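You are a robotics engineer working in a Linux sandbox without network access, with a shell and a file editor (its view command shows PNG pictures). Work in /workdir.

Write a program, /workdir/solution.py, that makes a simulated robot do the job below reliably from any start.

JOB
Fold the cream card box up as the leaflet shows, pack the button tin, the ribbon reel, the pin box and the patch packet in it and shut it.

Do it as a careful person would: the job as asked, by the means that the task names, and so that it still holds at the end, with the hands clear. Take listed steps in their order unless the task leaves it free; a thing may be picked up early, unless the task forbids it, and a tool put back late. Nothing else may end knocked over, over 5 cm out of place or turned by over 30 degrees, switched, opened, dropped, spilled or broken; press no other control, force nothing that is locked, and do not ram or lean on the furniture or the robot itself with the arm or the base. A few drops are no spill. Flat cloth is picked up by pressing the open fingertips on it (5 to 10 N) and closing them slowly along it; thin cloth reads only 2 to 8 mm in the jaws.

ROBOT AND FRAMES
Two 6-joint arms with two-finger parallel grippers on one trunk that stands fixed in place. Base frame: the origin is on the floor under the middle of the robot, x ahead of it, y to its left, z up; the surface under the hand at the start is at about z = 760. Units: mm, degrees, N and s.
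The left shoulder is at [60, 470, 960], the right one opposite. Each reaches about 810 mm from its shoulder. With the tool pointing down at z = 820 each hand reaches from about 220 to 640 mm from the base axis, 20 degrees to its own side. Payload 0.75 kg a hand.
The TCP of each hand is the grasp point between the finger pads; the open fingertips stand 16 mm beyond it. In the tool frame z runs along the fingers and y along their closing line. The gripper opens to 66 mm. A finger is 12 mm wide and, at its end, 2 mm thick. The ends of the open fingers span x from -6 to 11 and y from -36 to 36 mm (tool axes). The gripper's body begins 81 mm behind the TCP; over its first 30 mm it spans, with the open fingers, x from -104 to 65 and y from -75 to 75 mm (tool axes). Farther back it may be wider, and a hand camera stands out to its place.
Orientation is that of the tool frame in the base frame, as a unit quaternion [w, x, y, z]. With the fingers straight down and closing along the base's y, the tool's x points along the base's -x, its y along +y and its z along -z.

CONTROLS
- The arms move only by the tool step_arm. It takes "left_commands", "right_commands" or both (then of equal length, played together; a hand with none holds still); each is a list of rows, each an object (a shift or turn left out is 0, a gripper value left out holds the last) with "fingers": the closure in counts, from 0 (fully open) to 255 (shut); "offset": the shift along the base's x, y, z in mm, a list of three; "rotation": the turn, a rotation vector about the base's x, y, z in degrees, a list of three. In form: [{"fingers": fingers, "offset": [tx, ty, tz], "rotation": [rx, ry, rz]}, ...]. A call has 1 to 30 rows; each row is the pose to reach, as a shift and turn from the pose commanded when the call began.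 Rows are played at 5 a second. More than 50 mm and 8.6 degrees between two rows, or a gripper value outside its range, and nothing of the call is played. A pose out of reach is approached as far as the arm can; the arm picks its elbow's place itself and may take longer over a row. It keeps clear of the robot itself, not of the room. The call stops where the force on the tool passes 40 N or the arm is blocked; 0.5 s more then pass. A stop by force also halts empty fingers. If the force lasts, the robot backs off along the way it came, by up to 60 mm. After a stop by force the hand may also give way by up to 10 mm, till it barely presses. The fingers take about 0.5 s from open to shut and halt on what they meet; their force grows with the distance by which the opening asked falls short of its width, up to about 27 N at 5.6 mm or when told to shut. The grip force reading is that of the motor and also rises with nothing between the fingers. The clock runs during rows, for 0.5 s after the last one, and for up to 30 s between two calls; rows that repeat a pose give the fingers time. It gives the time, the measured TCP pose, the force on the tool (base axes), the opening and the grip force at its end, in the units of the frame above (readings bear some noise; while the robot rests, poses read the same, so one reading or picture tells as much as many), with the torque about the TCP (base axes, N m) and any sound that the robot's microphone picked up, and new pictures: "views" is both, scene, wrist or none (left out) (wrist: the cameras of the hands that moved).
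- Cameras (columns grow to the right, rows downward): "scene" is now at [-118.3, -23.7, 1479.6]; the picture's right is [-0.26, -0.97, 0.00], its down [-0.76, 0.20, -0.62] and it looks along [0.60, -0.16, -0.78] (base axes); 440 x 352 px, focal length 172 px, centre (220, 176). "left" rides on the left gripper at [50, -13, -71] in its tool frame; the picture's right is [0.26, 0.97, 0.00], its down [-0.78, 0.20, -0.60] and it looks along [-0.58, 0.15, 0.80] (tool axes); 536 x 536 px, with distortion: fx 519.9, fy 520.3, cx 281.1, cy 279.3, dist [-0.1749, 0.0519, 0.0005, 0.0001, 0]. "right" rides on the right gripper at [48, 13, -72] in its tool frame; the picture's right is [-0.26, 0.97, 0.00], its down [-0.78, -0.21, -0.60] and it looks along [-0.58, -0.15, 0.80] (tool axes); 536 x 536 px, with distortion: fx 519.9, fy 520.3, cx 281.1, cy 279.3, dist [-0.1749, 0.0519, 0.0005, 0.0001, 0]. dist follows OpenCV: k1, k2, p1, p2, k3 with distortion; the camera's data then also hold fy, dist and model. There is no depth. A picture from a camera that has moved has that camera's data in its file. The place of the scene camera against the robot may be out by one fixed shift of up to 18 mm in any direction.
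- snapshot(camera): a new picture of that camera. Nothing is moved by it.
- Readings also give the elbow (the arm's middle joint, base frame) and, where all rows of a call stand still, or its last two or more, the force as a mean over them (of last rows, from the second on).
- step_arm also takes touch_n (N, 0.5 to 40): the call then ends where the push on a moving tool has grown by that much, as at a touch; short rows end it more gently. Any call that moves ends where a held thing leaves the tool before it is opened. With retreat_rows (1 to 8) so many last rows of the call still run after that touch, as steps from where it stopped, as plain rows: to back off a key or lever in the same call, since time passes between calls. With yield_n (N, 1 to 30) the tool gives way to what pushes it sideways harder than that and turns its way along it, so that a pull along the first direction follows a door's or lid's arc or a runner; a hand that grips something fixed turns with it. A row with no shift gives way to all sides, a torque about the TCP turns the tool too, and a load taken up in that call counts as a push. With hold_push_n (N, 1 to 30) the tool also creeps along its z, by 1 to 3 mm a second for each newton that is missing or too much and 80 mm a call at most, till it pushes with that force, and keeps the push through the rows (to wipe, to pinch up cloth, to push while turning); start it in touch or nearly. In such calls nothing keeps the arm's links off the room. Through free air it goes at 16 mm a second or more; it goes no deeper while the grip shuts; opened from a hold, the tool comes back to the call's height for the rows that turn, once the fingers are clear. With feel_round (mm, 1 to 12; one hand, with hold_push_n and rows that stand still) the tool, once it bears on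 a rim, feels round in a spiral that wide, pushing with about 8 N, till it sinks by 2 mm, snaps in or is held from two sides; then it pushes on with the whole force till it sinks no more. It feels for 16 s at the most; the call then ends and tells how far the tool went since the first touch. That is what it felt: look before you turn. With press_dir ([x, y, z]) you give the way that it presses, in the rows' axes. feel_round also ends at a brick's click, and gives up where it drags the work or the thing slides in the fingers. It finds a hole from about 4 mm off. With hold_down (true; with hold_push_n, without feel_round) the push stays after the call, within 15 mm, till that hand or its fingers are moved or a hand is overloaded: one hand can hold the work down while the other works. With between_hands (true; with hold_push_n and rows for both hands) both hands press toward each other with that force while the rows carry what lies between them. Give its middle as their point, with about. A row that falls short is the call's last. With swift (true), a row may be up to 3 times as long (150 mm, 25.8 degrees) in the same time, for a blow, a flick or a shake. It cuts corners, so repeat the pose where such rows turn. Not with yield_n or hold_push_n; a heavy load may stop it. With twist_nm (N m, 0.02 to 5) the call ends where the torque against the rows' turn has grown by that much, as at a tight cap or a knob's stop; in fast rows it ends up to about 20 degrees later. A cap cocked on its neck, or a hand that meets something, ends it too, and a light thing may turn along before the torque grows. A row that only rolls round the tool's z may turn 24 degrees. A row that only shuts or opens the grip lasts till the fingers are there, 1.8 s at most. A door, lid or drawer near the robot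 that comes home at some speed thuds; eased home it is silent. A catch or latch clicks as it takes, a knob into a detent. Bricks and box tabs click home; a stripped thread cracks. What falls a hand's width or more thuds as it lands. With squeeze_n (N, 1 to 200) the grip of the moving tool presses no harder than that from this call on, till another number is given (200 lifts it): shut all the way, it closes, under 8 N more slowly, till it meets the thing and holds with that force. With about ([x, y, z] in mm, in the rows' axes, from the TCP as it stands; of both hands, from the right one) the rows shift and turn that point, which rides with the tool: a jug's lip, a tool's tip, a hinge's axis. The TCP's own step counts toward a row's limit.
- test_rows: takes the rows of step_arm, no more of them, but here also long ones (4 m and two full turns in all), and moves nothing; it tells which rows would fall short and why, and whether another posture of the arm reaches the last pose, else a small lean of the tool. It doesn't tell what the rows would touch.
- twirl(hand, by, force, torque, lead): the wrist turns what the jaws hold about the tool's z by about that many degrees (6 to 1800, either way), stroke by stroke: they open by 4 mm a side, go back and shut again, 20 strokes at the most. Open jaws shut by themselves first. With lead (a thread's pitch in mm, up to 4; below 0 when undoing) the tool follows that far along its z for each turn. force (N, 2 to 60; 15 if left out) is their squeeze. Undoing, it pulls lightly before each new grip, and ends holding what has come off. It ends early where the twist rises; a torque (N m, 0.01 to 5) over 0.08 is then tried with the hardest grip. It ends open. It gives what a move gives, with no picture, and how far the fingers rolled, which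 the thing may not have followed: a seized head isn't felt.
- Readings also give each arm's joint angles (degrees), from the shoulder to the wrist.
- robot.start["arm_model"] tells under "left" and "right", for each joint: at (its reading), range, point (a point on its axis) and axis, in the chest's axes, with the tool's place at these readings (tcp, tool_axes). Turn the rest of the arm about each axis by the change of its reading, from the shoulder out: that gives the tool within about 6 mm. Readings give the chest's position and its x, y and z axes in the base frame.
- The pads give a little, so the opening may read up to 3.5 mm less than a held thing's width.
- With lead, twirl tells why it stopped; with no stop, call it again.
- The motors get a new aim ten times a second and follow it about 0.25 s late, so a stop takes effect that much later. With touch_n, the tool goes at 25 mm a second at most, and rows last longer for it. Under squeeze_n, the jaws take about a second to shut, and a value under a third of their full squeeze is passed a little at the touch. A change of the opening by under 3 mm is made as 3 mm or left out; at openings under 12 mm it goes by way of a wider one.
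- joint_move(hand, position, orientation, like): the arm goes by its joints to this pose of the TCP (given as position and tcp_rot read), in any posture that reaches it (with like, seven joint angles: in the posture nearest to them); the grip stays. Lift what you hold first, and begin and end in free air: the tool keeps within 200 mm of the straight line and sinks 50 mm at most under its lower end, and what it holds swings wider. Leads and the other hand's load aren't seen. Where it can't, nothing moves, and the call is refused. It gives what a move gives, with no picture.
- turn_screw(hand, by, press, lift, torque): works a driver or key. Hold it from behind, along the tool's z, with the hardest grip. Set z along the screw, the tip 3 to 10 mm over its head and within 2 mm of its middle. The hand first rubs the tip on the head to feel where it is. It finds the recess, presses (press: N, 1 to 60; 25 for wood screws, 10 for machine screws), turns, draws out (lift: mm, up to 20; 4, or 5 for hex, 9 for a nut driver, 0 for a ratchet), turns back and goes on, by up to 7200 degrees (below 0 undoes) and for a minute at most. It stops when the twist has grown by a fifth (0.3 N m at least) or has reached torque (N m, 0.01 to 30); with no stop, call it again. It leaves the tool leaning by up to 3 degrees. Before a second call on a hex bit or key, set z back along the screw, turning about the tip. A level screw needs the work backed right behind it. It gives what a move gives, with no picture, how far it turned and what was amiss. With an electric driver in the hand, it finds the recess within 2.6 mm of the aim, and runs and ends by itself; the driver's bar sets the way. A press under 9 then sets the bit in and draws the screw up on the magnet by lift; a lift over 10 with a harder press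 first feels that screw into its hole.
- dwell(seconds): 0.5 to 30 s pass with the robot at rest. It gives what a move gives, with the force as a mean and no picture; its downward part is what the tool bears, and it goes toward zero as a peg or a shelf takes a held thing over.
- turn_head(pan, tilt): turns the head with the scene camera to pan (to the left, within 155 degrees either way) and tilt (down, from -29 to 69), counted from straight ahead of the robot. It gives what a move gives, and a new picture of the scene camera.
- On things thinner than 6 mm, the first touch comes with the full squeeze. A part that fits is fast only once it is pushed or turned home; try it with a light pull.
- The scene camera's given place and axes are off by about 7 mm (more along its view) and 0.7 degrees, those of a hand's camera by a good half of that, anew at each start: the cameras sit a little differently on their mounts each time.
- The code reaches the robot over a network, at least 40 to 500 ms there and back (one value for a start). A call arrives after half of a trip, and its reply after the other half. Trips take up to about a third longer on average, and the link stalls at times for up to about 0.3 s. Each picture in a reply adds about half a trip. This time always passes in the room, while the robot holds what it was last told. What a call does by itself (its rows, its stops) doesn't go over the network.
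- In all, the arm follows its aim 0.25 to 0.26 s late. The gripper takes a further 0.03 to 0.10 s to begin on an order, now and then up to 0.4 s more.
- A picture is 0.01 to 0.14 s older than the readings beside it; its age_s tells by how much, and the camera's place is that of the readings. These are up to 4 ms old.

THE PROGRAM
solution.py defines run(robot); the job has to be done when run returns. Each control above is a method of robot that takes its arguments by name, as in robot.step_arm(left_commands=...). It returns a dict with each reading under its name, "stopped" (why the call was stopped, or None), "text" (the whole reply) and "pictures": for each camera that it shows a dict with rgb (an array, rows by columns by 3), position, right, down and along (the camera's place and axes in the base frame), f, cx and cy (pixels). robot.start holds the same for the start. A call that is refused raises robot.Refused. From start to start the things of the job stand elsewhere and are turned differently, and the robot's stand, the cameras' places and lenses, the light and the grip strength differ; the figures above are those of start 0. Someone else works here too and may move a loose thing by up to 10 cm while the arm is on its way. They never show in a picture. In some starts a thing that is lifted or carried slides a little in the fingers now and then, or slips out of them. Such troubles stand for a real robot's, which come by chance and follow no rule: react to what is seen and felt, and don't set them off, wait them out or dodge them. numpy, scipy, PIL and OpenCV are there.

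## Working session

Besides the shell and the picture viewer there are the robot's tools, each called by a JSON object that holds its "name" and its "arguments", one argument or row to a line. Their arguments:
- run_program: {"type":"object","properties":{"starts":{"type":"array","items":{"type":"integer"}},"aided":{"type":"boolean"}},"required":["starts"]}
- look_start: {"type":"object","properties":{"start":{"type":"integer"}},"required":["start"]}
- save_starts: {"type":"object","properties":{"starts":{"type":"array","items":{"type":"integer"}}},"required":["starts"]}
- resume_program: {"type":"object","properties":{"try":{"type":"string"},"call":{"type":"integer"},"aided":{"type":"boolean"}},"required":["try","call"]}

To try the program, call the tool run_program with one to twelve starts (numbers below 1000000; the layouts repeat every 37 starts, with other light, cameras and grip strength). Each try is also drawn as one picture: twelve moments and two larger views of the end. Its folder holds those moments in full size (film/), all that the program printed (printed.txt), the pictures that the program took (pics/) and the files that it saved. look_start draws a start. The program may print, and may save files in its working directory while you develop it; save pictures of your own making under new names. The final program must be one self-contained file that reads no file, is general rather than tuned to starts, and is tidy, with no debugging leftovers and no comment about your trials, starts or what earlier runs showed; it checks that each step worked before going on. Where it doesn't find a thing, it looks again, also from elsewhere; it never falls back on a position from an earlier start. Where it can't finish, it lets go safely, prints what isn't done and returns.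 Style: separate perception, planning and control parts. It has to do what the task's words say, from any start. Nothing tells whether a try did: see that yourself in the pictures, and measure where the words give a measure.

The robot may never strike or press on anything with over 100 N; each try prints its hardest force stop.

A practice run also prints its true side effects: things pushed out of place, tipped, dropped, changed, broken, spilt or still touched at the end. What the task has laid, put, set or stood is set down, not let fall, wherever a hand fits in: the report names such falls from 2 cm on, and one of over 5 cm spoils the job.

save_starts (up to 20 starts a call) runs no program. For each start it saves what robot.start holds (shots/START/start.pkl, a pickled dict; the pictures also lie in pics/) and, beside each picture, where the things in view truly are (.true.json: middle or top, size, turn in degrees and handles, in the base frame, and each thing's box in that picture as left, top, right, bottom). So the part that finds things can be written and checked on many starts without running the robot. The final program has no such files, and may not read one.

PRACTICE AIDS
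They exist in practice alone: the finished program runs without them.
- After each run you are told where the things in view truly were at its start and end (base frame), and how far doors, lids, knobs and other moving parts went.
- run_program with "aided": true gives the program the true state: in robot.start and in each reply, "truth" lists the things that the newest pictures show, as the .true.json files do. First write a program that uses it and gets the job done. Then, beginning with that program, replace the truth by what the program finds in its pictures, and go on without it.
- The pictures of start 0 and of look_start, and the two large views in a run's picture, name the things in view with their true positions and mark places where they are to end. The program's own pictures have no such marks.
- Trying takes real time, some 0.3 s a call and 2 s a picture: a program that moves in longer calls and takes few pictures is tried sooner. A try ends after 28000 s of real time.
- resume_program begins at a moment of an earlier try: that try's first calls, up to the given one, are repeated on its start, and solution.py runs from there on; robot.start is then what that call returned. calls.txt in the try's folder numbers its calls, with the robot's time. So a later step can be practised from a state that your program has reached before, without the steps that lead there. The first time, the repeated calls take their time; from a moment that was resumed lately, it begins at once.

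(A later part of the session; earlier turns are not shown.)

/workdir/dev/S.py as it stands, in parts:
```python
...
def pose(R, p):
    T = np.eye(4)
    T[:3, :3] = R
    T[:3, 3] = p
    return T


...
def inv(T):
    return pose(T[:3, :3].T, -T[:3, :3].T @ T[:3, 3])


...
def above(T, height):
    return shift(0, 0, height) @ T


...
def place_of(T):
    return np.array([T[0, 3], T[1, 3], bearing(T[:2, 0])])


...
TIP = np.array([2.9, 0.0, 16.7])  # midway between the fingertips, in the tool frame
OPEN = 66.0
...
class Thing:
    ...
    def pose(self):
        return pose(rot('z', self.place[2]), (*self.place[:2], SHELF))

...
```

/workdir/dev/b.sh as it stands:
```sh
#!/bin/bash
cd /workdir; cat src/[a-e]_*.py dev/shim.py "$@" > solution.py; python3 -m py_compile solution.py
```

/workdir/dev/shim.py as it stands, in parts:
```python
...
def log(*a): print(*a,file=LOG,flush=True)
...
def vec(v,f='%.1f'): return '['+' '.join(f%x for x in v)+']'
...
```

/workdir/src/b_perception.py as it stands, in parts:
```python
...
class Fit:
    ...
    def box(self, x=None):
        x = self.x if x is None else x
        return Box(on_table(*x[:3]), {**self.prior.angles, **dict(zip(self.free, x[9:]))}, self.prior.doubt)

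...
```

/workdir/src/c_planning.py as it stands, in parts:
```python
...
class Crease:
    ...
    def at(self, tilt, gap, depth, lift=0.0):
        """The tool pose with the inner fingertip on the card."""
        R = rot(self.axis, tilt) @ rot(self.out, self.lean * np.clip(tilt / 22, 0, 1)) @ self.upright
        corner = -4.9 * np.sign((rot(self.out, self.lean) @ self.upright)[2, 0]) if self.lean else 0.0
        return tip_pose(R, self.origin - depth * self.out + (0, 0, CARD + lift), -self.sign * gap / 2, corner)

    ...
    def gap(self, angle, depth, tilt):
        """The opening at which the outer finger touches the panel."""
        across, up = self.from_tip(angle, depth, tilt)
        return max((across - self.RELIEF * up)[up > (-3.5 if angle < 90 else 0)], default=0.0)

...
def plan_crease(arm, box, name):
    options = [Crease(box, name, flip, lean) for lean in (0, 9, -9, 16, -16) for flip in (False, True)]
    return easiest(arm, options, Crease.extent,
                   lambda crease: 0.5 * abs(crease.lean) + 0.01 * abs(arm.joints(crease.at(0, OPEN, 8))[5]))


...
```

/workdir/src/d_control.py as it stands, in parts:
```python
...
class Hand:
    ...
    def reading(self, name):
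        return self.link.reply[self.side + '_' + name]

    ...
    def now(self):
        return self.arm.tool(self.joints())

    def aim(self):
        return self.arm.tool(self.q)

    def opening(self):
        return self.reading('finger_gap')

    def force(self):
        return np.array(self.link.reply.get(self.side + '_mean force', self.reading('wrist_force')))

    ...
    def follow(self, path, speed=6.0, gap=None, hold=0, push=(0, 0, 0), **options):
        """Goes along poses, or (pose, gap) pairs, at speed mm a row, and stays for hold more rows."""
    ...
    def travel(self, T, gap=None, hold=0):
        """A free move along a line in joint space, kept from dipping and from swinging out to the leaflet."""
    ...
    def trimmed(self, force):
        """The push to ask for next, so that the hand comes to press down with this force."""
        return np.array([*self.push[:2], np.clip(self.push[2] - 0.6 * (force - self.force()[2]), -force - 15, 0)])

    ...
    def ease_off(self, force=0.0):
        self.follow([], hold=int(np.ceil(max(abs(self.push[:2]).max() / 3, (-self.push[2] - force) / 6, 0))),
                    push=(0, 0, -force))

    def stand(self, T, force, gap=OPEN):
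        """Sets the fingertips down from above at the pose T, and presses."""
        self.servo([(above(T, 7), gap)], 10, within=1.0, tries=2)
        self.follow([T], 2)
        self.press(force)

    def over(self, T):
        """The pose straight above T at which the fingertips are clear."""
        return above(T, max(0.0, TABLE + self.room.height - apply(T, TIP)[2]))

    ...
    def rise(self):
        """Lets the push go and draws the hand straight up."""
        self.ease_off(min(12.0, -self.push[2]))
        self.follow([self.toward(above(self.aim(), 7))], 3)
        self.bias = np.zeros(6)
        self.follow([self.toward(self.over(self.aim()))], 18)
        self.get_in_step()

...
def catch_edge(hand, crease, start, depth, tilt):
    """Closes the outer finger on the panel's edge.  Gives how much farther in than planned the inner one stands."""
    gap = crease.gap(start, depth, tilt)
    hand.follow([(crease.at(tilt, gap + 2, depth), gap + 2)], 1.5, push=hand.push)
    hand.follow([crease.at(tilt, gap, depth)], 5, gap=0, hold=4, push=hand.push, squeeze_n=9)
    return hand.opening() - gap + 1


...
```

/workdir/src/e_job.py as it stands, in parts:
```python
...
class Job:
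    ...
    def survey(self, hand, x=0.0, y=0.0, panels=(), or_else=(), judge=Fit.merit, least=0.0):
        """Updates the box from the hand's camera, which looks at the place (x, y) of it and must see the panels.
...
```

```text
truly, parts that move: cream card box left side turns from 90 (shut) to 0 (open) degrees: -0 at the start, -0 to 138.2 on the way, 90.2 at the end; cream card box back wall turns from 90 (shut) to 0 (open) degrees: -0 at the start, -2.9 to 26.9 on the way, 26.8 at the end; cream card box front wall turns from 90 (shut) to 0 (open) degrees: -0 at the start, -0.1 to 93 on the way, 89.5 at the end; cream card box right side turns from 90 (shut) to 0 (open) degrees: 0 at the start, 0 to 148.6 on the way, 90.2 at the end; cream card box left back ear turns from 90 (shut) to 0 (open) degrees: 0 at the start, -8.3 to 166.8 on the way, 91.1 at the end; cream card box wall top turns from 90 (shut) to 0 (open) degrees: 0 at the start, 0 to 81.8 on the way, 80.1 at the end; cream card box left front ear turns from 90 (shut) to 0 (open) degrees: -0 at the start, -8.3 to 143.9 on the way, 89.6 at the end; cream card box right back ear turns from 90 (shut) to 0 (open) degrees: 0 at the start, -34.2 to 168.5 on the way, 91 at the end
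FAIL they do not all stay in the box

start 25: the program ran to its end; ended at 1068 s after 595 calls; force stops 0; side effects: none; picture: runs/097_start25/film.png
truly, at the start (base frame, mm): cream card box middle [401.0, -251.0, 761.0], turned 166.0 degrees; button tin middle [409.0, 88.0, 774.0], turned 118.0 degrees; cream card box inside top [401.0, -253.0, 763.0], turned 166.0 degrees; ribbon reel middle [444.0, 204.0, 774.0], turned 118.0 degrees; pin box middle [368.0, 164.0, 773.0], turned 118.0 degrees; patch packet middle [485.0, 128.0, 774.0], turned 118.0 degrees; cream card box right front ear middle [313.0, -107.0, 761.0], turned to -0.0 degrees (shut 90.0, open 0.0); cream card box right side middle [283.0, -221.0, 761.0], turned to 0.0 degrees (shut 90.0, open 0.0); cream card box front wall middle [431.0, -138.0, 761.0], turned to -0.0 degrees (shut 90.0, open 0.0); cream card box wall top middle [438.0, -110.0, 761.0], turned to -0.0 degrees (shut 90.0, open 0.0); cream card box inner wall middle [445.0, -82.0, 761.0], turned to -0.0 degrees (shut 90.0, open 0.0); cream card box right back ear middle [254.0, -334.0, 761.0], turned to 0.0 degrees (shut 90.0, open 0.0); cream card box left front ear middle [549.0, -168.0, 761.0], turned to -0.0 degrees (shut 90.0, open 0.0); cream card box back wall middle [372.0, -365.0, 761.0], turned to -0.0 degrees (shut 90.0, open 0.0); wooden tray middle [427.0, 146.0, 766.0], turned 118.0 degrees; cream card box left side middle [520.0, -282.0, 761.0], turned to 0.0 degrees (shut 90.0, open 0.0)
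truly, at the end (base frame, mm): cream card box middle [381.0, -253.0, 762.0], turned -180.0 degrees; button tin middle [409.0, 88.0, 774.0], turned 118.0 degrees; cream card box inside top [381.0, -255.0, 763.0], turned -180.0 degrees; ribbon reel middle [444.0, 204.0, 774.0], turned 118.0 degrees; pin box middle [368.0, 164.0, 773.0], turned 118.0 degrees; patch packet middle [485.0, 128.0, 774.0], turned 118.0 degrees; blue shorts middle [369.0, 441.0, 791.0], its own corners (two of the hem, then the upper outer ends) [[320.0, 457.0, 761.0], [362.0, 342.0, 761.0], [403.0, 390.0, 761.0], [400.0, 435.0, 761.0]], the middle of its top edge [462.0, 471.0, 765.0], 26% lying open; cream card box lid middle [382.0, -482.0, 761.0], turned to 0.0 degrees (shut 90.0, open 0.0); cream card box right lid wing middle [270.0, -486.0, 762.0], turned to 0.1 degrees (shut 90.0, open 0.0); cream card box lid flap middle [382.0, -590.0, 762.0], turned to 0.0 degrees (shut 90.0, open 0.0); cream card box right back ear middle [307.0, -347.0, 792.0], turned to 78.9 degrees (shut 90.0, open 0.0); cream card box back wall middle [381.0, -370.0, 762.0], turned to -0.1 degrees (shut 90.0, open 0.0); cream card box left lid wing middle [494.0, -485.0, 762.0], turned to 0.1 degrees (shut 90.0, open 0.0); cream card box left back ear middle [463.0, -346.0, 796.0], turned to 78.8 degrees (shut 90.0, open 0.0); wooden tray middle [427.0, 146.0, 766.0], turned 118.0 degrees; cream card box right side middle [279.0, -253.0, 787.0], turned to 78.1 degrees (shut 90.0, open 0.0)
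truly, parts that move: cream card box right front ear turns from 90 (shut) to 0 (open) degrees: -0 at the start, -8.4 to 149.1 on the way, 80.3 at the end; cream card box right side turns from 90 (shut) to 0 (open) degrees: 0 at the start, 0 to 138.6 on the way, 78.1 at the end; cream card box front wall turns from 90 (shut) to 0 (open) degrees: -0 at the start, -0.1 to 0.2 on the way, 0 at the end; cream card box wall top turns from 90 (shut) to 0 (open) degrees: -0 at the start, -0.4 to 10.4 on the way, 0.2 at the end; cream card box inner wall turns from 90 (shut) to 0 (open) degrees: -0 at the start, -0.1 to 66.7 on the way, 32.4 at the end; cream card box right back ear turns from 90 (shut) to 0 (open) degrees: 0 at the start, -8.3 to 144.4 on the way, 78.9 at the end; cream card box left front ear turns from 90 (shut) to 0 (open) degrees: -0 at the start, -20 to 141.6 on the way, 76.9 at the end; cream card box back wall turns from 90 (shut) to 0 (open) degrees: -0 at the start, -0.4 to 0.1 on the way, -0.1 at the end
FAIL the inner springs back
```

```bash
cd /workdir; cut -c1-130 runs/097_start10/log.txt; echo; grep -A30 "CK fold_ears" runs/097_start5/log.txt | cut -c1-130; echo; grep -A30 "CK fold_ears" runs/097_start25/log.txt | cut -c1-130; echo;  grep -A60 "CK tuck_front" runs/097_start14/log.txt | tail -24| cut -c1-130
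```

```text
 t115 cal right [0.0 -0.1 -0.2 -2.0 -0.7 2.1 -0.1 -0.1 -0.1 3.4 -1.9 6.3] [6.5 -4.8 -0.5]
CK find_work 126.4 
 t130 r v18 [401 -159 -12] [7 -5 -1] 0.98/87 
  bend 0->50 d8 lean 0 [14.9 15.6 10.7]
 t190 r v19 [398 -156 -11] [6 -5 -1] 0.98/122 s-=0(+0 1.0)
  bend 0->50 d8 lean 0 [8.3]
 t227 r v20 [397 -157 -11] [6 -6 -1] 0.99/123 s-=0(-0 1.0)
  bend 0->50 d8 lean 0 [10.3]
 t264 r v21 [397 -156 -11] [6 -5 -1] 0.95/130 s-=1(+0 0.9)
  bend 2->52 d8 lean 0 [10.6]
 t299 r v22 [396 -155 -11] [5 -5 -1] 0.97/129 s-=2(+0 0.9)
  bend 2->52 d8 lean 0 [9.4]
 t336 r v23 [396 -155 -11] [6 -5 -1] 0.97/125 s-=0(+0 0.9)
  bend 0->50 d8 lean 0 [8.9]
 t368 r v24 [395 -153 -10] [6 -3 -0] 0.94/126 s-=0(+0 0.9)
  bend 0->45 d8 lean 0 [6.1]
 t407 r v25 [397 -154 -11] [6 -5 -1] 0.98/186 s-=16(-0 1.0)
  bend 16->71 d12 lean 0 [12.8]
 t442 r v26 [399 -153 -11] [6 -5 -1] 0.90/215 s-=35(-1 0.9)
FAIL Unfinished('the side springs back') [('fold_sides', 1875), ('crease', 1870)]
END 452.6 s-=35

CK fold_ears 638.8 s-=74 fe-=80 be-=76 s+=70 fe+=78 be+=81
 t641 r v38 [387 -240 -0] [-8 6 -0] 0.71/225 
  bend 0->25 d7 lean 0 [6.5 -6.7 -6.9]
 t705 r v39 [385 -258 1] [-8 4 1] 0.77/271 inner=0(-1 1.0)
  bend 0->50 d7 lean 0 [8.1 4.2]
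 t756 r v40 [385 -261 0] [-7 4 0] 0.68/278 inner=0(-3 1.0)
 t777 r v41 [389 -243 -0] [-7 6 -0] 0.81/217 
  bend 1->51 d7 lean 0 [0.2 4.5]
 t825 r v42 [387 -250 0] [-7 4 0] 0.70/264 inner=0(-4 1.0)
  bend 0->50 d7 lean 0 [6.9 -3.5 -4.3]
 t893 r v43 [383 -262 1] [-7 6 1] 0.73/257 inner=0(-4 1.0)
 t916 r v44 [390 -242 0] [-7 6 0] 0.82/215 
  bend 0->20 d7 lean 0 [6.7 -8.2 -14.8]
 t976 r v45 [389 -266 -0] [-7 3 1] 0.76/276 inner=0(-1 0.9)
 t998 r v46 [390 -241 -0] [-7 7 -0] 0.83/218 
  bend 1->51 d7 lean 0 [-2.2 3.5]
 t1046 r v47 [385 -257 0] [-7 4 0] 0.69/256 inner=0(-3 1.0)
  bend 0->50 d7 lean 0 [5.3]
 t1084 r v48 [384 -257 1] [-7 5 1] 0.71/274 inner=18(-1 1.0)
  bend 17->82 d14 lean 0 [16.7]
 t1123 r v49 [383 -269 1] [-7 4 1] 0.71/274 inner=32(-0 1.0)
FAIL Unfinished('the inner springs back') [('crease_hem', 1898), ('crease', 1870)]
END 1136.9 s-=89 fe-=79 inner=32 be-=75 s+=70 fe+=78 be+=81

CK fold_ears 628.8 fe-=81 s-=70 be-=79 fe+=77 s+=65 be+=79
 t631 r v47 [387 -247 -0] [5 0 -0] 0.87/185 
  bend 0->20 d7 lean 0 [5.8 0.3 -4.3]
 t692 r v48 [384 -260 0] [5 1 0] 0.78/273 inner=0(-2 0.9)
  bend 0->20 d7 lean 0 [6.7 -3.6 -0.4]
 t748 r v49 [383 -269 0] [5 1 0] 0.78/271 inner=0(-2 0.9)
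 t768 r v50 [387 -244 -1] [3 3 -1] 0.81/188 
  bend 1->21 d7 lean 0 [3.5]
 t804 r v51 [388 -255 -0] [7 1 -0] 0.81/276 inner=0(-2 0.9)
  bend 0->5 d7 lean 0 [6.2 -7.4 -15.8]
 t867 r v52 [386 -273 -0] [6 1 -0] 0.80/364 inner=0(-0 0.9)
 t889 r v53 [386 -244 -1] [3 3 -1] 0.81/190 
  bend 1->51 d7 lean 0 [4.2]
 t923 r v54 [389 -248 -0] [6 1 -0] 0.78/240 inner=-0(-5 1.0)
  bend 0->5 d7 lean 0 [-1.1 3.1]
 t966 r v55 [387 -264 0] [8 2 0] 0.80/357 inner=0(-1 1.0)
 t986 r v56 [387 -245 -1] [3 3 -1] 0.82/186 
  bend 1->51 d7 lean 0 [3.9]
 t1025 r v57 [390 -250 0] [8 0 0] 0.79/238 inner=18(-2 1.0)
  bend 16->76 d13 lean 0 [13.6]
 t1057 r v58 [386 -253 0] [5 -0 0] 0.81/288 inner=32(-0 0.9)
FAIL Unfinished('the inner springs back') [('crease_hem', 1898), ('crease', 1870)]
END 1068.1 fe-=80 s-=78 inner=32 be-=79 fe+=77 s+=65 be+=79

  bend 37->157 d25 lean -16 
 t1773 r v64 [373 -233 -3] [-2 -1 -0] 0.81/272 w+=87(-1 0.8)
  bend 87->176 d48 lean -16 
 t1814 r v66(x2) [372 -233 -4] [-5 1 -1] 0.84/326 w+=101(-2 0.8)
 t1818 r v67 [371 -235 -3] [-6 -1 -0] 0.73/326 
 t1842 r v68 [386 -240 -0] [-7 -2 -0] 0.84/279 
  bend 0->40 d15 lean 0 [11.4]
 t1882 r v69 [386 -241 -0] [-6 -3 -0] 0.85/262 w-=0(+1 1.0)
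  bend 1->26 d15 lean 0 [14.5]
 t1918 r v70 [383 -242 -0] [-7 -3 -0] 0.85/257 w-=0(+1 1.0)
  bend 1->61 d15 lean 0 [17.6]
 t1957 r v71 [385 -241 -0] [-6 -3 -0] 0.85/243 w-=0(+2 1.0)
  bend 2->57 d15 lean 0 [12.3]
 t2000 r v72 [384 -240 0] [-7 -2 0] 0.86/262 w-=0(+1 1.0)
  bend 2->57 d15 lean 0 [14.4]
 t2043 r v73 [382 -241 -0] [-6 -3 -0] 0.86/257 w-=1(+1 1.0)
  bend 2->57 d15 lean 0 [13.6]
 t2087 r v74 [387 -240 1] [-7 -3 0] 0.85/264 w-=1(+1 1.0)
  bend 2->52 d15 lean 0 [10.1]
 t2134 r v75 [390 -239 3] [-6 -3 -0] 0.85/276 w-=26(-1 0.9)
  bend 26->91 d21 lean 0 [20.6]
 t2176 r v76 [392 -237 3] [-6 -2 -0] 0.78/298 w-=47(-0 0.9)
FAIL Unfinished('the wing springs back') [('crease_lid', 1939), ('crease', 1870)]
END 2191.2 inner=98 top=81 front=90 fe+=90 fe-=90 s-=89 s+=89 be-=79 w-=47 be+=80 w+=101 flap=53
```

```bash
cd /workdir; awk '{t=substr($2,2)+0} t>=266 && t<=402' runs/097_start10/trace.txt | sed 's/fold_sides\///; s/crease\///; s/^[0-9]* //' | cut -c1-150 | grep -v "survey\|travel"
```

```text
t269 bend/stand/servo/servo r[-88 -2 10][-154 -2 7] e[0 -2 0] F[-1 1 2] g66/0 B[-7 4 1] 
t270 bend/stand/servo/servo r[-90 -2 8][-156 -2 4] e[-2 -2 -2] F[-1 -1 1] g66/0 B[-7 4 1] 
t271 bend/stand/servo/servo r[-89 0 9][-155 0 6] e[-1 0 -1] F[-1 -3 1] g66/0 B[-7 4 1] 
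t273 bend/bend/stand r[-89 2 4][-155 2 1] e[-1 2 1] F[-2 -2 6] g66/0 B[-7 4 1] 
t275 bend/bend/stand/press r[-89 2 4][-154 2 0] e[-0 2 1] F[-3 -4 19] g66/0 B[-7 4 1] 
t276 bend/bend/stand/press r[-89 2 4][-154 2 0] e[-0 2 1] F[-1 -3 21] g66/0 B[-7 4 1] 
t278 bend/bend/catch_edge/catch_edge r[-89 2 4][-150 2 1] e[-1 2 1] F[-3 -2 21] g61/3 B[-7 4 1] 
t280 bend/bend/catch_edge/catch_edge r[-89 2 4][-149 2 1] e[-2 2 1] F[-3 -1 25] g60/8 B[-7 5 1] 
t281 bend/bend r[-90 2 4][-147 2 8] e[0 2 1] F[-1 -1 18] g57/0 B[-7 5 1] 
t283 bend/bend r[-90 2 5][-144 2 21] e[0 2 1] F[-2 -2 20] g57/0 B[-7 5 1] 
t285 bend/bend r[-89 2 5][-138 2 32] e[-0 2 1] F[-3 -3 23] g56/0 B[-7 5 1] 
t288 bend/bend r[-90 2 5][-128 2 40] e[1 2 0] F[-2 -3 22] g52/0 B[-8 5 1] 
t289 bend/bend/ease_off r[-90 2 5][-128 2 41] e[0 2 1] F[-2 -0 14] g52/0 B[-8 5 1] 
t290 bend/bend r[-90 2 5][-131 2 44] e[-1 2 2] F[1 0 16] g56/0 B[-8 5 1] 
t294 bend/bend r[-90 2 4][-155 3 4] e[-1 3 1] F[-3 -2 13] g66/0 B[-7 5 1] 
t295 bend/bend/rise r[-88 2 12][-154 2 12] e[1 2 2] F[-0 1 -2] g66/0 B[-7 5 1] 
t297 bend/bend/rise r[-88 1 88][-154 1 88] e[-0 1 0] F[0 0 -1] g66/0 B[-7 5 1] 
t304 bend/stand/servo/servo r[-90 1 9][-156 1 8] e[-1 1 -1] F[1 1 2] g66/0 B[-6 4 1] 
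t305 bend/stand/servo/servo r[-89 -1 8][-155 -1 7] e[-1 -1 -2] F[-0 0 1] g66/0 B[-6 4 1] 
t306 bend/stand/servo/servo r[-89 -1 7][-155 -1 7] e[-1 -1 -3] F[-0 1 -1] g66/0 B[-6 4 1] 
t308 bend/bend/stand r[-87 1 6][-154 1 5] e[1 1 3] F[-1 -0 2] g66/0 B[-6 4 1] 
t310 bend/bend/stand/press r[-87 -0 4][-153 -1 3] e[1 -1 1] F[0 1 19] g66/0 B[-6 4 1] 
t311 bend/bend/stand/press r[-87 -0 4][-153 -1 3] e[1 -0 1] F[-1 -0 20] g66/0 B[-6 4 1] 
t313 bend/bend/stand/press r[-87 -0 4][-153 -1 3] e[1 -0 1] F[-1 -0 23] g66/0 B[-6 4 1] 
t314 bend/bend/catch_edge/catch_edge r[-88 -0 4][-150 -1 3] e[-0 -1 1] F[-3 -2 20] g63/0 B[-7 4 1] 
t316 bend/bend/catch_edge/catch_edge r[-87 -0 4][-147 -1 3] e[1 -1 1] F[-2 0 22] g59/8 B[-7 4 1] 
t318 bend/bend r[-88 -1 4][-146 -1 8] e[1 -1 1] F[-1 -0 20] g59/7 B[-7 4 1] s-=8
t320 bend/bend r[-88 -1 5][-142 -1 21] e[2 -1 1] F[-1 1 20] g56/0 B[-7 4 1] s-=0
t322 bend/bend r[-88 -1 5][-136 -1 32] e[1 -1 1] F[-2 -0 23] g55/0 B[-7 4 1] 
t324 bend/bend r[-88 -1 5][-126 -1 40] e[2 -1 1] F[-2 -1 23] g51/0 B[-7 4 1] 
t326 bend/bend/ease_off r[-88 -1 5][-126 -1 41] e[1 -1 1] F[1 1 13] g52/0 B[-7 4 1] 
t327 bend/bend r[-89 -1 5][-130 -0 44] e[0 -1 2] F[1 0 12] g57/0 B[-7 4 1] 
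t331 bend/bend r[-89 -1 4][-154 -0 5] e[0 -0 1] F[-1 2 11] g65/0 B[-7 4 1] 
t333 bend/bend/rise r[-88 -1 13][-153 -1 13] e[1 -1 3] F[1 1 -2] g66/0 B[-7 4 1] 
t334 bend/bend/rise r[-90 -1 88][-156 -1 88] e[-2 -1 0] F[0 1 -2] g66/0 B[-7 4 1] 
t342 bend/stand/servo/servo r[-89 1 10][-155 0 5] e[-1 0 0] F[0 0 1] g66/0 B[-6 4 1] 
t343 bend/bend/stand r[-89 -0 4][-154 -0 -1] e[-0 -0 1] F[-1 -2 9] g66/0 B[-6 4 1] 
t345 bend/bend/stand/press r[-89 -0 4][-154 -0 -2] e[-0 -0 1] F[-1 -1 23] g66/0 B[-6 4 1] 
t347 bend/bend/catch_edge/catch_edge r[-89 -0 4][-150 -0 -1] e[-1 -0 1] F[0 0 21] g61/0 B[-6 4 1] 
t349 bend/bend/catch_edge/catch_edge r[-89 -0 4][-147 -1 -1] e[-1 -0 1] F[-3 -4 22] g58/10 B[-7 3 1] 
t350 bend/bend r[-90 -0 5][-147 -1 8] e[-0 -1 1] F[-2 -2 20] g57/6 B[-7 3 1] s-=8
t353 bend/bend r[-90 -0 5][-142 -1 20] e[0 -0 1] F[-1 -1 22] g54/0 B[-7 3 1] s-=0
t355 bend/bend r[-90 -0 5][-136 -0 32] e[0 -0 1] F[-1 -1 23] g54/0 B[-7 3 1] 
t357 bend/bend r[-89 -0 5][-128 -0 42] e[0 -0 1] F[-1 -3 22] g53/0 B[-7 3 1] 
t358 bend/bend/ease_off r[-90 -0 5][-128 0 42] e[-0 0 2] F[-2 -1 16] g54/0 B[-7 3 1] 
t359 bend/bend r[-90 -0 6][-131 0 46] e[-0 0 2] F[0 -1 14] g58/0 B[-7 3 1] 
t363 bend/bend r[-90 0 4][-155 1 4] e[-1 0 1] F[-1 -1 14] g65/0 B[-7 3 1] 
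t365 bend/bend/rise r[-90 -1 9][-155 -1 9] e[-1 -1 -1] F[1 1 -2] g65/0 B[-7 3 1] 
t366 bend/bend/rise r[-89 1 88][-154 0 88] e[-0 1 0] F[0 -1 -2] g65/0 B[-7 3 1] 
t374 bend/stand/servo/servo r[-88 1 9][-153 1 6] e[0 1 -1] F[1 1 2] g65/0 B[-6 2 0] 
t375 bend/stand/servo/servo r[-88 -1 8][-153 -1 4] e[0 -1 -2] F[1 1 1] g65/0 B[-6 2 0] 
t376 bend/stand/servo/servo r[-90 -1 8][-156 -1 4] e[-2 -1 -2] F[1 0 -1] g65/0 B[-6 2 0] 
t378 bend/bend/stand r[-90 1 7][-155 1 3] e[-1 1 3] F[1 1 1] g65/0 B[-6 2 0] 
t380 bend/bend/stand/press r[-90 -1 4][-156 -1 1] e[-2 -1 1] F[0 -0 17] g65/1 B[-6 2 0] 
t381 bend/bend/stand/press r[-90 -1 4][-156 -1 1] e[-2 -1 1] F[0 0 17] g66/1 B[-6 2 0] 
t382 bend/bend/stand/press r[-90 -1 4][-156 -1 1] e[-2 -1 1] F[1 0 25] g65/1 B[-6 2 0] 
t384 bend/bend/catch_edge/catch_edge r[-90 -1 4][-153 -1 1] e[-3 -1 1] F[-2 -1 24] g62/1 B[-6 2 0] 
t386 bend/bend/catch_edge/catch_edge r[-91 -1 4][-147 -2 1] e[-1 -1 1] F[-0 2 20] g56/10 B[-6 2 0] 
t387 bend/bend r[-91 -1 4][-146 -2 8] e[-2 -1 1] F[-0 -1 21] g55/8 B[-6 2 0] s-=8
t390 bend/bend r[-91 -1 5][-141 -2 25] e[-2 -1 1] F[-2 -2 25] g54/6 B[-6 2 0] s-=27
t393 bend/bend r[-92 -1 6][-130 -1 38] e[-2 -1 1] F[1 -2 8] g50/0 B[-6 2 0] s-=16
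t394 bend/bend r[-92 -1 5][-129 -1 37] e[-2 -1 1] F[-2 -1 15] g49/0 B[-6 2 0] 
t395 bend/bend/ease_off r[-92 -1 6][-130 -1 38] e[-2 -1 1] F[-1 0 6] g49/0 B[-6 2 0] 
t397 bend/bend r[-91 -1 6][-133 -0 41] e[-3 -1 2] F[-2 -2 8] g54/0 B[-6 2 0] 
t400 bend/bend r[-90 1 4][-156 -0 4] e[-1 0 1] F[0 4 0] g66/0 B[-5 4 0] 
t402 bend/bend/rise r[-88 1 18][-155 1 17] e[-0 1 8] F[-0 0 -2] g66/0 B[-5 4 0] 
```

```bash
cd /workdir; f(){ awk -v a=$2 -v b=$3 '{t=substr($2,2)+0} t>=a && t<=b' runs/$1/trace.txt | sed 's/^[0-9]* //; s/ [a-z_/]*\/\([a-z_]*\) / \1 /' | cut -c1-150 | grep -v "survey\|travel"; }; f 097_start25 636 682; echo; f 097_start25 776 798; echo; f 097_start25 896 916; echo;  f 097_start25 994 1016
```

```text
t637 servo r[-0 142 9][-1 208 5] e[-1 -1 -2] F[-2 -2 0] g66/0 B[-5 -0 0] 
t638 servo r[-1 142 8][-1 208 5] e[-1 -0 -2] F[-1 -2 1] g66/0 B[-5 -0 0] 
t639 servo r[1 145 7][1 211 5] e[1 3 -2] F[1 2 0] g66/0 B[-5 -0 0] 
t640 stand r[2 146 6][2 211 4] e[2 3 4] F[1 1 2] g66/0 B[-5 -0 0] 
t642 press r[1 144 3][1 210 -0] e[1 2 -0] F[0 0 16] g66/0 B[-5 -0 0] 
t643 press r[1 144 3][1 210 -0] e[1 2 -0] F[0 1 18] g66/0 B[-5 -0 0] 
t644 press r[1 144 2][1 210 -0] e[1 2 -0] F[4 6 22] g66/0 B[-5 -0 0] 
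t645 catch_edge r[1 144 2][1 202 -0] e[1 2 -0] F[4 7 19] g58/0 B[-5 1 0] 
t647 catch_edge r[1 145 2][1 198 -0] e[1 1 -0] F[3 5 23] g54/8 B[-5 1 0] 
t649 ease_off r[1 145 2][0 199 0] e[1 2 -0] F[1 2 4] g53/9 B[-5 1 0] 
t651 bend r[1 140 3][0 206 0] e[0 3 -0] F[-0 0 0] g66/0 B[-6 -4 0] 
t652 servo r[0 144 10][0 210 7] e[0 -0 0] F[-2 -4 0] g66/0 B[-6 -4 0] 
t653 stand r[1 145 5][1 211 2] e[1 1 2] F[-1 -2 2] g66/0 B[-6 -4 0] 
t655 press r[2 145 2][2 211 -0] e[2 0 -0] F[2 2 16] g65/0 B[-6 -4 0] 
t656 press r[2 145 2][1 211 -0] e[2 0 -0] F[1 2 20] g66/0 B[-6 -4 0] 
t657 press r[2 145 2][2 211 -0] e[2 0 -0] F[4 4 22] g66/0 B[-6 -4 0] 
t659 catch_edge r[2 145 3][1 201 0] e[2 1 -0] F[3 4 20] g56/0 B[-6 -4 0] 
t660 catch_edge r[2 146 3][1 194 0] e[1 -2 -0] F[0 1 22] g48/8 B[-6 -4 0] 
t662 ease_off r[1 149 2][1 193 1] e[1 -1 -0] F[1 3 6] g44/7 B[-6 -5 0] inner=1
t665 bend r[-0 139 4][-1 205 1] e[-0 1 1] F[-1 -1 0] g66/0 B[-7 -11 0] 
t666 servo r[2 141 10][2 207 7] e[2 -0 -0] F[-0 -1 0] g66/0 B[-7 -11 0] 
t667 servo r[2 142 12][2 208 9] e[2 0 2] F[-1 -3 -1] g66/0 B[-7 -11 0] 
t668 servo r[1 143 12][1 209 9] e[1 2 3] F[1 3 -0] g66/0 B[-7 -11 0] 
t669 stand r[1 145 6][1 211 3] e[1 3 3] F[1 0 1] g66/0 B[-7 -11 0] 
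t671 press r[0 144 2][0 209 -0] e[0 2 -0] F[4 4 18] g66/0 B[-7 -11 0] inner=0
t672 press r[0 144 2][0 209 -0] e[0 2 -0] F[3 4 19] g66/0 B[-7 -11 0] 
t673 press r[0 144 2][0 209 -0] e[0 2 -0] F[4 6 23] g66/0 B[-7 -11 0] 
t674 catch_edge r[1 144 3][0 202 -0] e[0 2 -0] F[6 7 18] g58/0 B[-7 -11 0] 
t676 catch_edge r[1 144 2][0 187 -0] e[0 -4 -1] F[-2 -4 25] g44/9 B[-7 -11 0] 
t677 bend r[-0 142 2][-0 188 6] e[-0 -2 -1] F[3 1 20] g46/0 B[-7 -12 0] 
t679 bend r[0 142 3][0 184 17] e[0 -2 -1] F[2 -0 22] g44/0 B[-7 -12 0] 
t681 bend r[-0 143 3][0 178 27] e[0 -2 -2] F[1 -0 22] g43/0 B[-7 -12 0] 
t682 ease_off r[-0 143 3][0 179 28] e[0 -1 -1] F[1 0 11] g44/0 B[-7 -12 0] 

t777 servo r[0 145 10][0 211 6] e[0 2 -0] F[-3 -3 -0] g66/0 B[-3 -3 1] 
t778 servo r[0 145 9][0 211 5] e[0 3 -1] F[1 2 1] g66/0 B[-3 -3 1] 
t778 servo r[-1 142 7][-1 208 2] e[-1 -0 -3] F[1 3 0] g66/0 B[-3 -3 1] 
t780 stand r[-1 142 4][-1 207 -0] e[-1 -1 1] F[-1 -0 2] g66/0 B[-3 -3 1] 
t782 press r[-1 141 4][-1 207 -0] e[-1 -1 1] F[1 2 18] g66/0 B[-3 -3 1] 
t783 press r[-1 141 4][-1 207 -0] e[-1 -1 1] F[1 -0 19] g66/0 B[-3 -3 1] 
t784 press r[-1 142 4][-1 207 -0] e[-1 -1 1] F[1 1 23] g66/0 B[-3 -3 1] 
t785 catch_edge r[-2 147 3][-1 207 -0] e[-2 6 0] F[8 12 13] g60/4 B[-3 -3 1] 
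t787 catch_edge r[-3 150 2][-3 201 -0] e[-3 6 -0] F[6 9 20] g51/6 B[-3 -2 1] 
t788 bend r[-5 147 3][-5 194 6] e[-5 3 -1] F[4 8 19] g47/0 B[-3 -5 1] 
t790 bend r[-5 147 3][-5 190 17] e[-5 2 -1] F[5 8 24] g46/0 B[-3 -5 1] 
t792 bend r[-5 147 3][-6 184 27] e[-5 2 -2] F[4 8 22] g44/0 B[-3 -5 1] 
t793 ease_off r[-5 146 3][-6 184 28] e[-5 2 -2] F[2 6 9] g46/0 B[-4 -6 1] 
t796 bend r[-6 145 3][-6 187 30] e[-6 2 -0] F[3 6 10] g50/0 B[-4 -7 1] 

t897 servo r[-0 143 10][-1 209 9] e[-1 1 -0] F[1 -0 1] g66/0 B[-3 -3 1] 
t898 stand r[-0 143 3][-0 209 2] e[-0 1 0] F[0 1 1] g66/0 B[-3 -3 1] 
t900 press r[-0 142 2][-0 208 1] e[-0 0 -1] F[-0 1 20] g66/0 B[-3 -3 1] 
t901 catch_edge r[-0 143 2][-1 202 2] e[-1 1 -1] F[1 3 19] g59/1 B[-3 -3 1] 
t903 catch_edge r[-0 143 2][-1 195 1] e[-0 -2 -1] F[-0 0 23] g52/9 B[-3 -3 1] 
t905 bend r[-0 141 2][-0 192 6] e[-0 -2 -1] F[-1 -2 20] g51/0 B[-3 -5 1] 
t907 bend r[-0 142 3][-0 186 17] e[-0 -3 -1] F[-1 -2 23] g47/0 B[-3 -5 1] 
t909 bend r[-0 142 3][0 181 27] e[0 -3 -2] F[-5 -7 24] g46/0 B[-3 -5 1] 
t911 bend r[-0 141 4][1 173 36] e[0 -3 -1] F[-4 -6 22] g45/0 B[-3 -5 1] 
t912 ease_off r[-0 142 4][1 173 37] e[0 -2 -1] F[-2 -6 14] g46/0 B[-3 -5 1] 
t914 bend r[-0 141 4][1 176 40] e[0 -2 -0] F[-0 -2 12] g50/0 B[-3 -5 1] 

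t995 servo r[-1 141 8][-1 207 5] e[-1 -2 -2] F[-4 -3 1] g66/0 B[-3 -3 1] 
t996 servo r[1 144 10][1 210 6] e[1 2 -0] F[-2 -4 -0] g66/0 B[-3 -3 1] 
t997 servo r[1 144 9][1 210 6] e[1 1 -1] F[1 2 -0] g66/0 B[-3 -3 1] 
t998 stand r[2 144 6][2 210 3] e[2 2 3] F[0 1 1] g66/0 B[-3 -3 1] 
t1000 press r[1 143 3][2 209 -0] e[1 1 -0] F[3 4 16] g66/0 B[-3 -3 1] 
t1001 press r[1 143 3][2 209 -0] e[1 1 -0] F[4 5 20] g66/0 B[-3 -3 1] 
t1002 press r[1 143 3][2 209 -0] e[1 1 -0] F[1 2 20] g66/0 B[-3 -3 1] 
t1003 press r[1 143 3][2 209 -0] e[2 1 -0] F[4 6 24] g66/0 B[-3 -3 1] 
t1004 catch_edge r[1 144 3][1 202 -0] e[1 2 -0] F[5 6 22] g58/1 B[-3 -2 1] 
t1006 catch_edge r[1 144 2][1 196 -0] e[1 0 -0] F[1 2 24] g52/8 B[-3 -2 1] 
t1008 bend r[1 145 3][1 196 7] e[1 2 -0] F[6 6 20] g52/8 B[-3 -2 1] top=2 inner=6
t1009 bend r[1 144 3][1 193 19] e[1 2 0] F[5 6 23] g51/7 B[-3 -2 1] top=9 inner=14
t1011 bend r[1 144 4][1 187 31] e[1 2 0] F[5 5 24] g51/6 B[-3 -2 1] top=10 inner=28
t1013 bend r[1 144 4][1 178 40] e[1 2 1] F[4 5 20] g50/4 B[-3 -2 1] inner=43
t1014 ease_off r[0 144 4][1 178 41] e[1 1 1] F[1 3 11] g50/4 B[-4 -3 1] 
t1016 bend r[0 143 4][1 179 43] e[1 -0 -0] F[1 3 9] g53/0 B[-4 -3 1] top=0 inner=18
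```

```bash
cd /workdir; cat > dev/x1.py <<'E'

def setup(job): OPT['before']='fold_sides'
def extra(job):
    h=job.right; name='side+' if job.box.pose[0,3]<380 else 'side-'
    job.survey(h,50 if '+' in name else -50,20)
    c=plan_crease(h.arm,job.box,name); d=8.
    def st(): return '%.1f/%.0f a%.1f'%(h.opening(),h.reading('grasp_force'),ANG[name])
    def mom(): return (np.array(h.reading('moment'))-np.cross(h.now()[:3,:3]@TIP,h.force())/1000)@c.axis
    h.travel(h.over(c.at(0,OPEN,d)),OPEN)
    for rep,(t0,sq) in enumerate([(-2.8,9),(-2.8,13),(-2.8,17),(-3.6,9),(-3.6,13),(-2.0,9),(-2.0,13),(-2.8,9),(-2.8,13),(-2.8,17)]):
        h.stand(c.at(t0,OPEN,d),23); m=mom()
        catch_edge(h,c,0,d,t0); out='t0 %.1f sq %d m%.2f catch %s'%(t0,sq,m,st())
        g=c.gap(0,d,t0)
        for t in (t0+.7,t0+1.4):
            h.follow([c.at(t,g,d)],6,gap=0,hold=2,push=h.push,squeeze_n=9); out+=' > %.1f'%h.opening()
        g=h.opening()+1
        h.follow([c.at(t,g,d) for t in (1.5,5,9)],6,gap=0,push=h.trimmed(23),squeeze_n=sq); out+=' | '+st()
        for k in range(2):
            h.follow([],hold=3,push=h.push); out+=' | '+st()
        h.follow([c.at(t,g,d) for t in (5,0)],6,gap=0,push=h.push); out+=' | '+st()
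        h.follow([],gap=g+4,hold=2,push=h.push)
        h.ease_off(8); h.follow([above(h.aim(),10)],3); h.follow([above(c.at(0,OPEN,d),14)],6,gap=OPEN); h.bias=np.zeros(6)
        log(out,'B',vec(place_of(inv(job.box.pose)@TRUE['box'])))
        if rep in (3,6): h.rise(); job.survey(h,50 if '+' in name else -50,20); c=plan_crease(h.arm,job.box,name); h.travel(h.over(c.at(0,OPEN,d)),OPEN)
    h.rise()
E
dev/b.sh dev/x1.py
```

```text
(no output)
```

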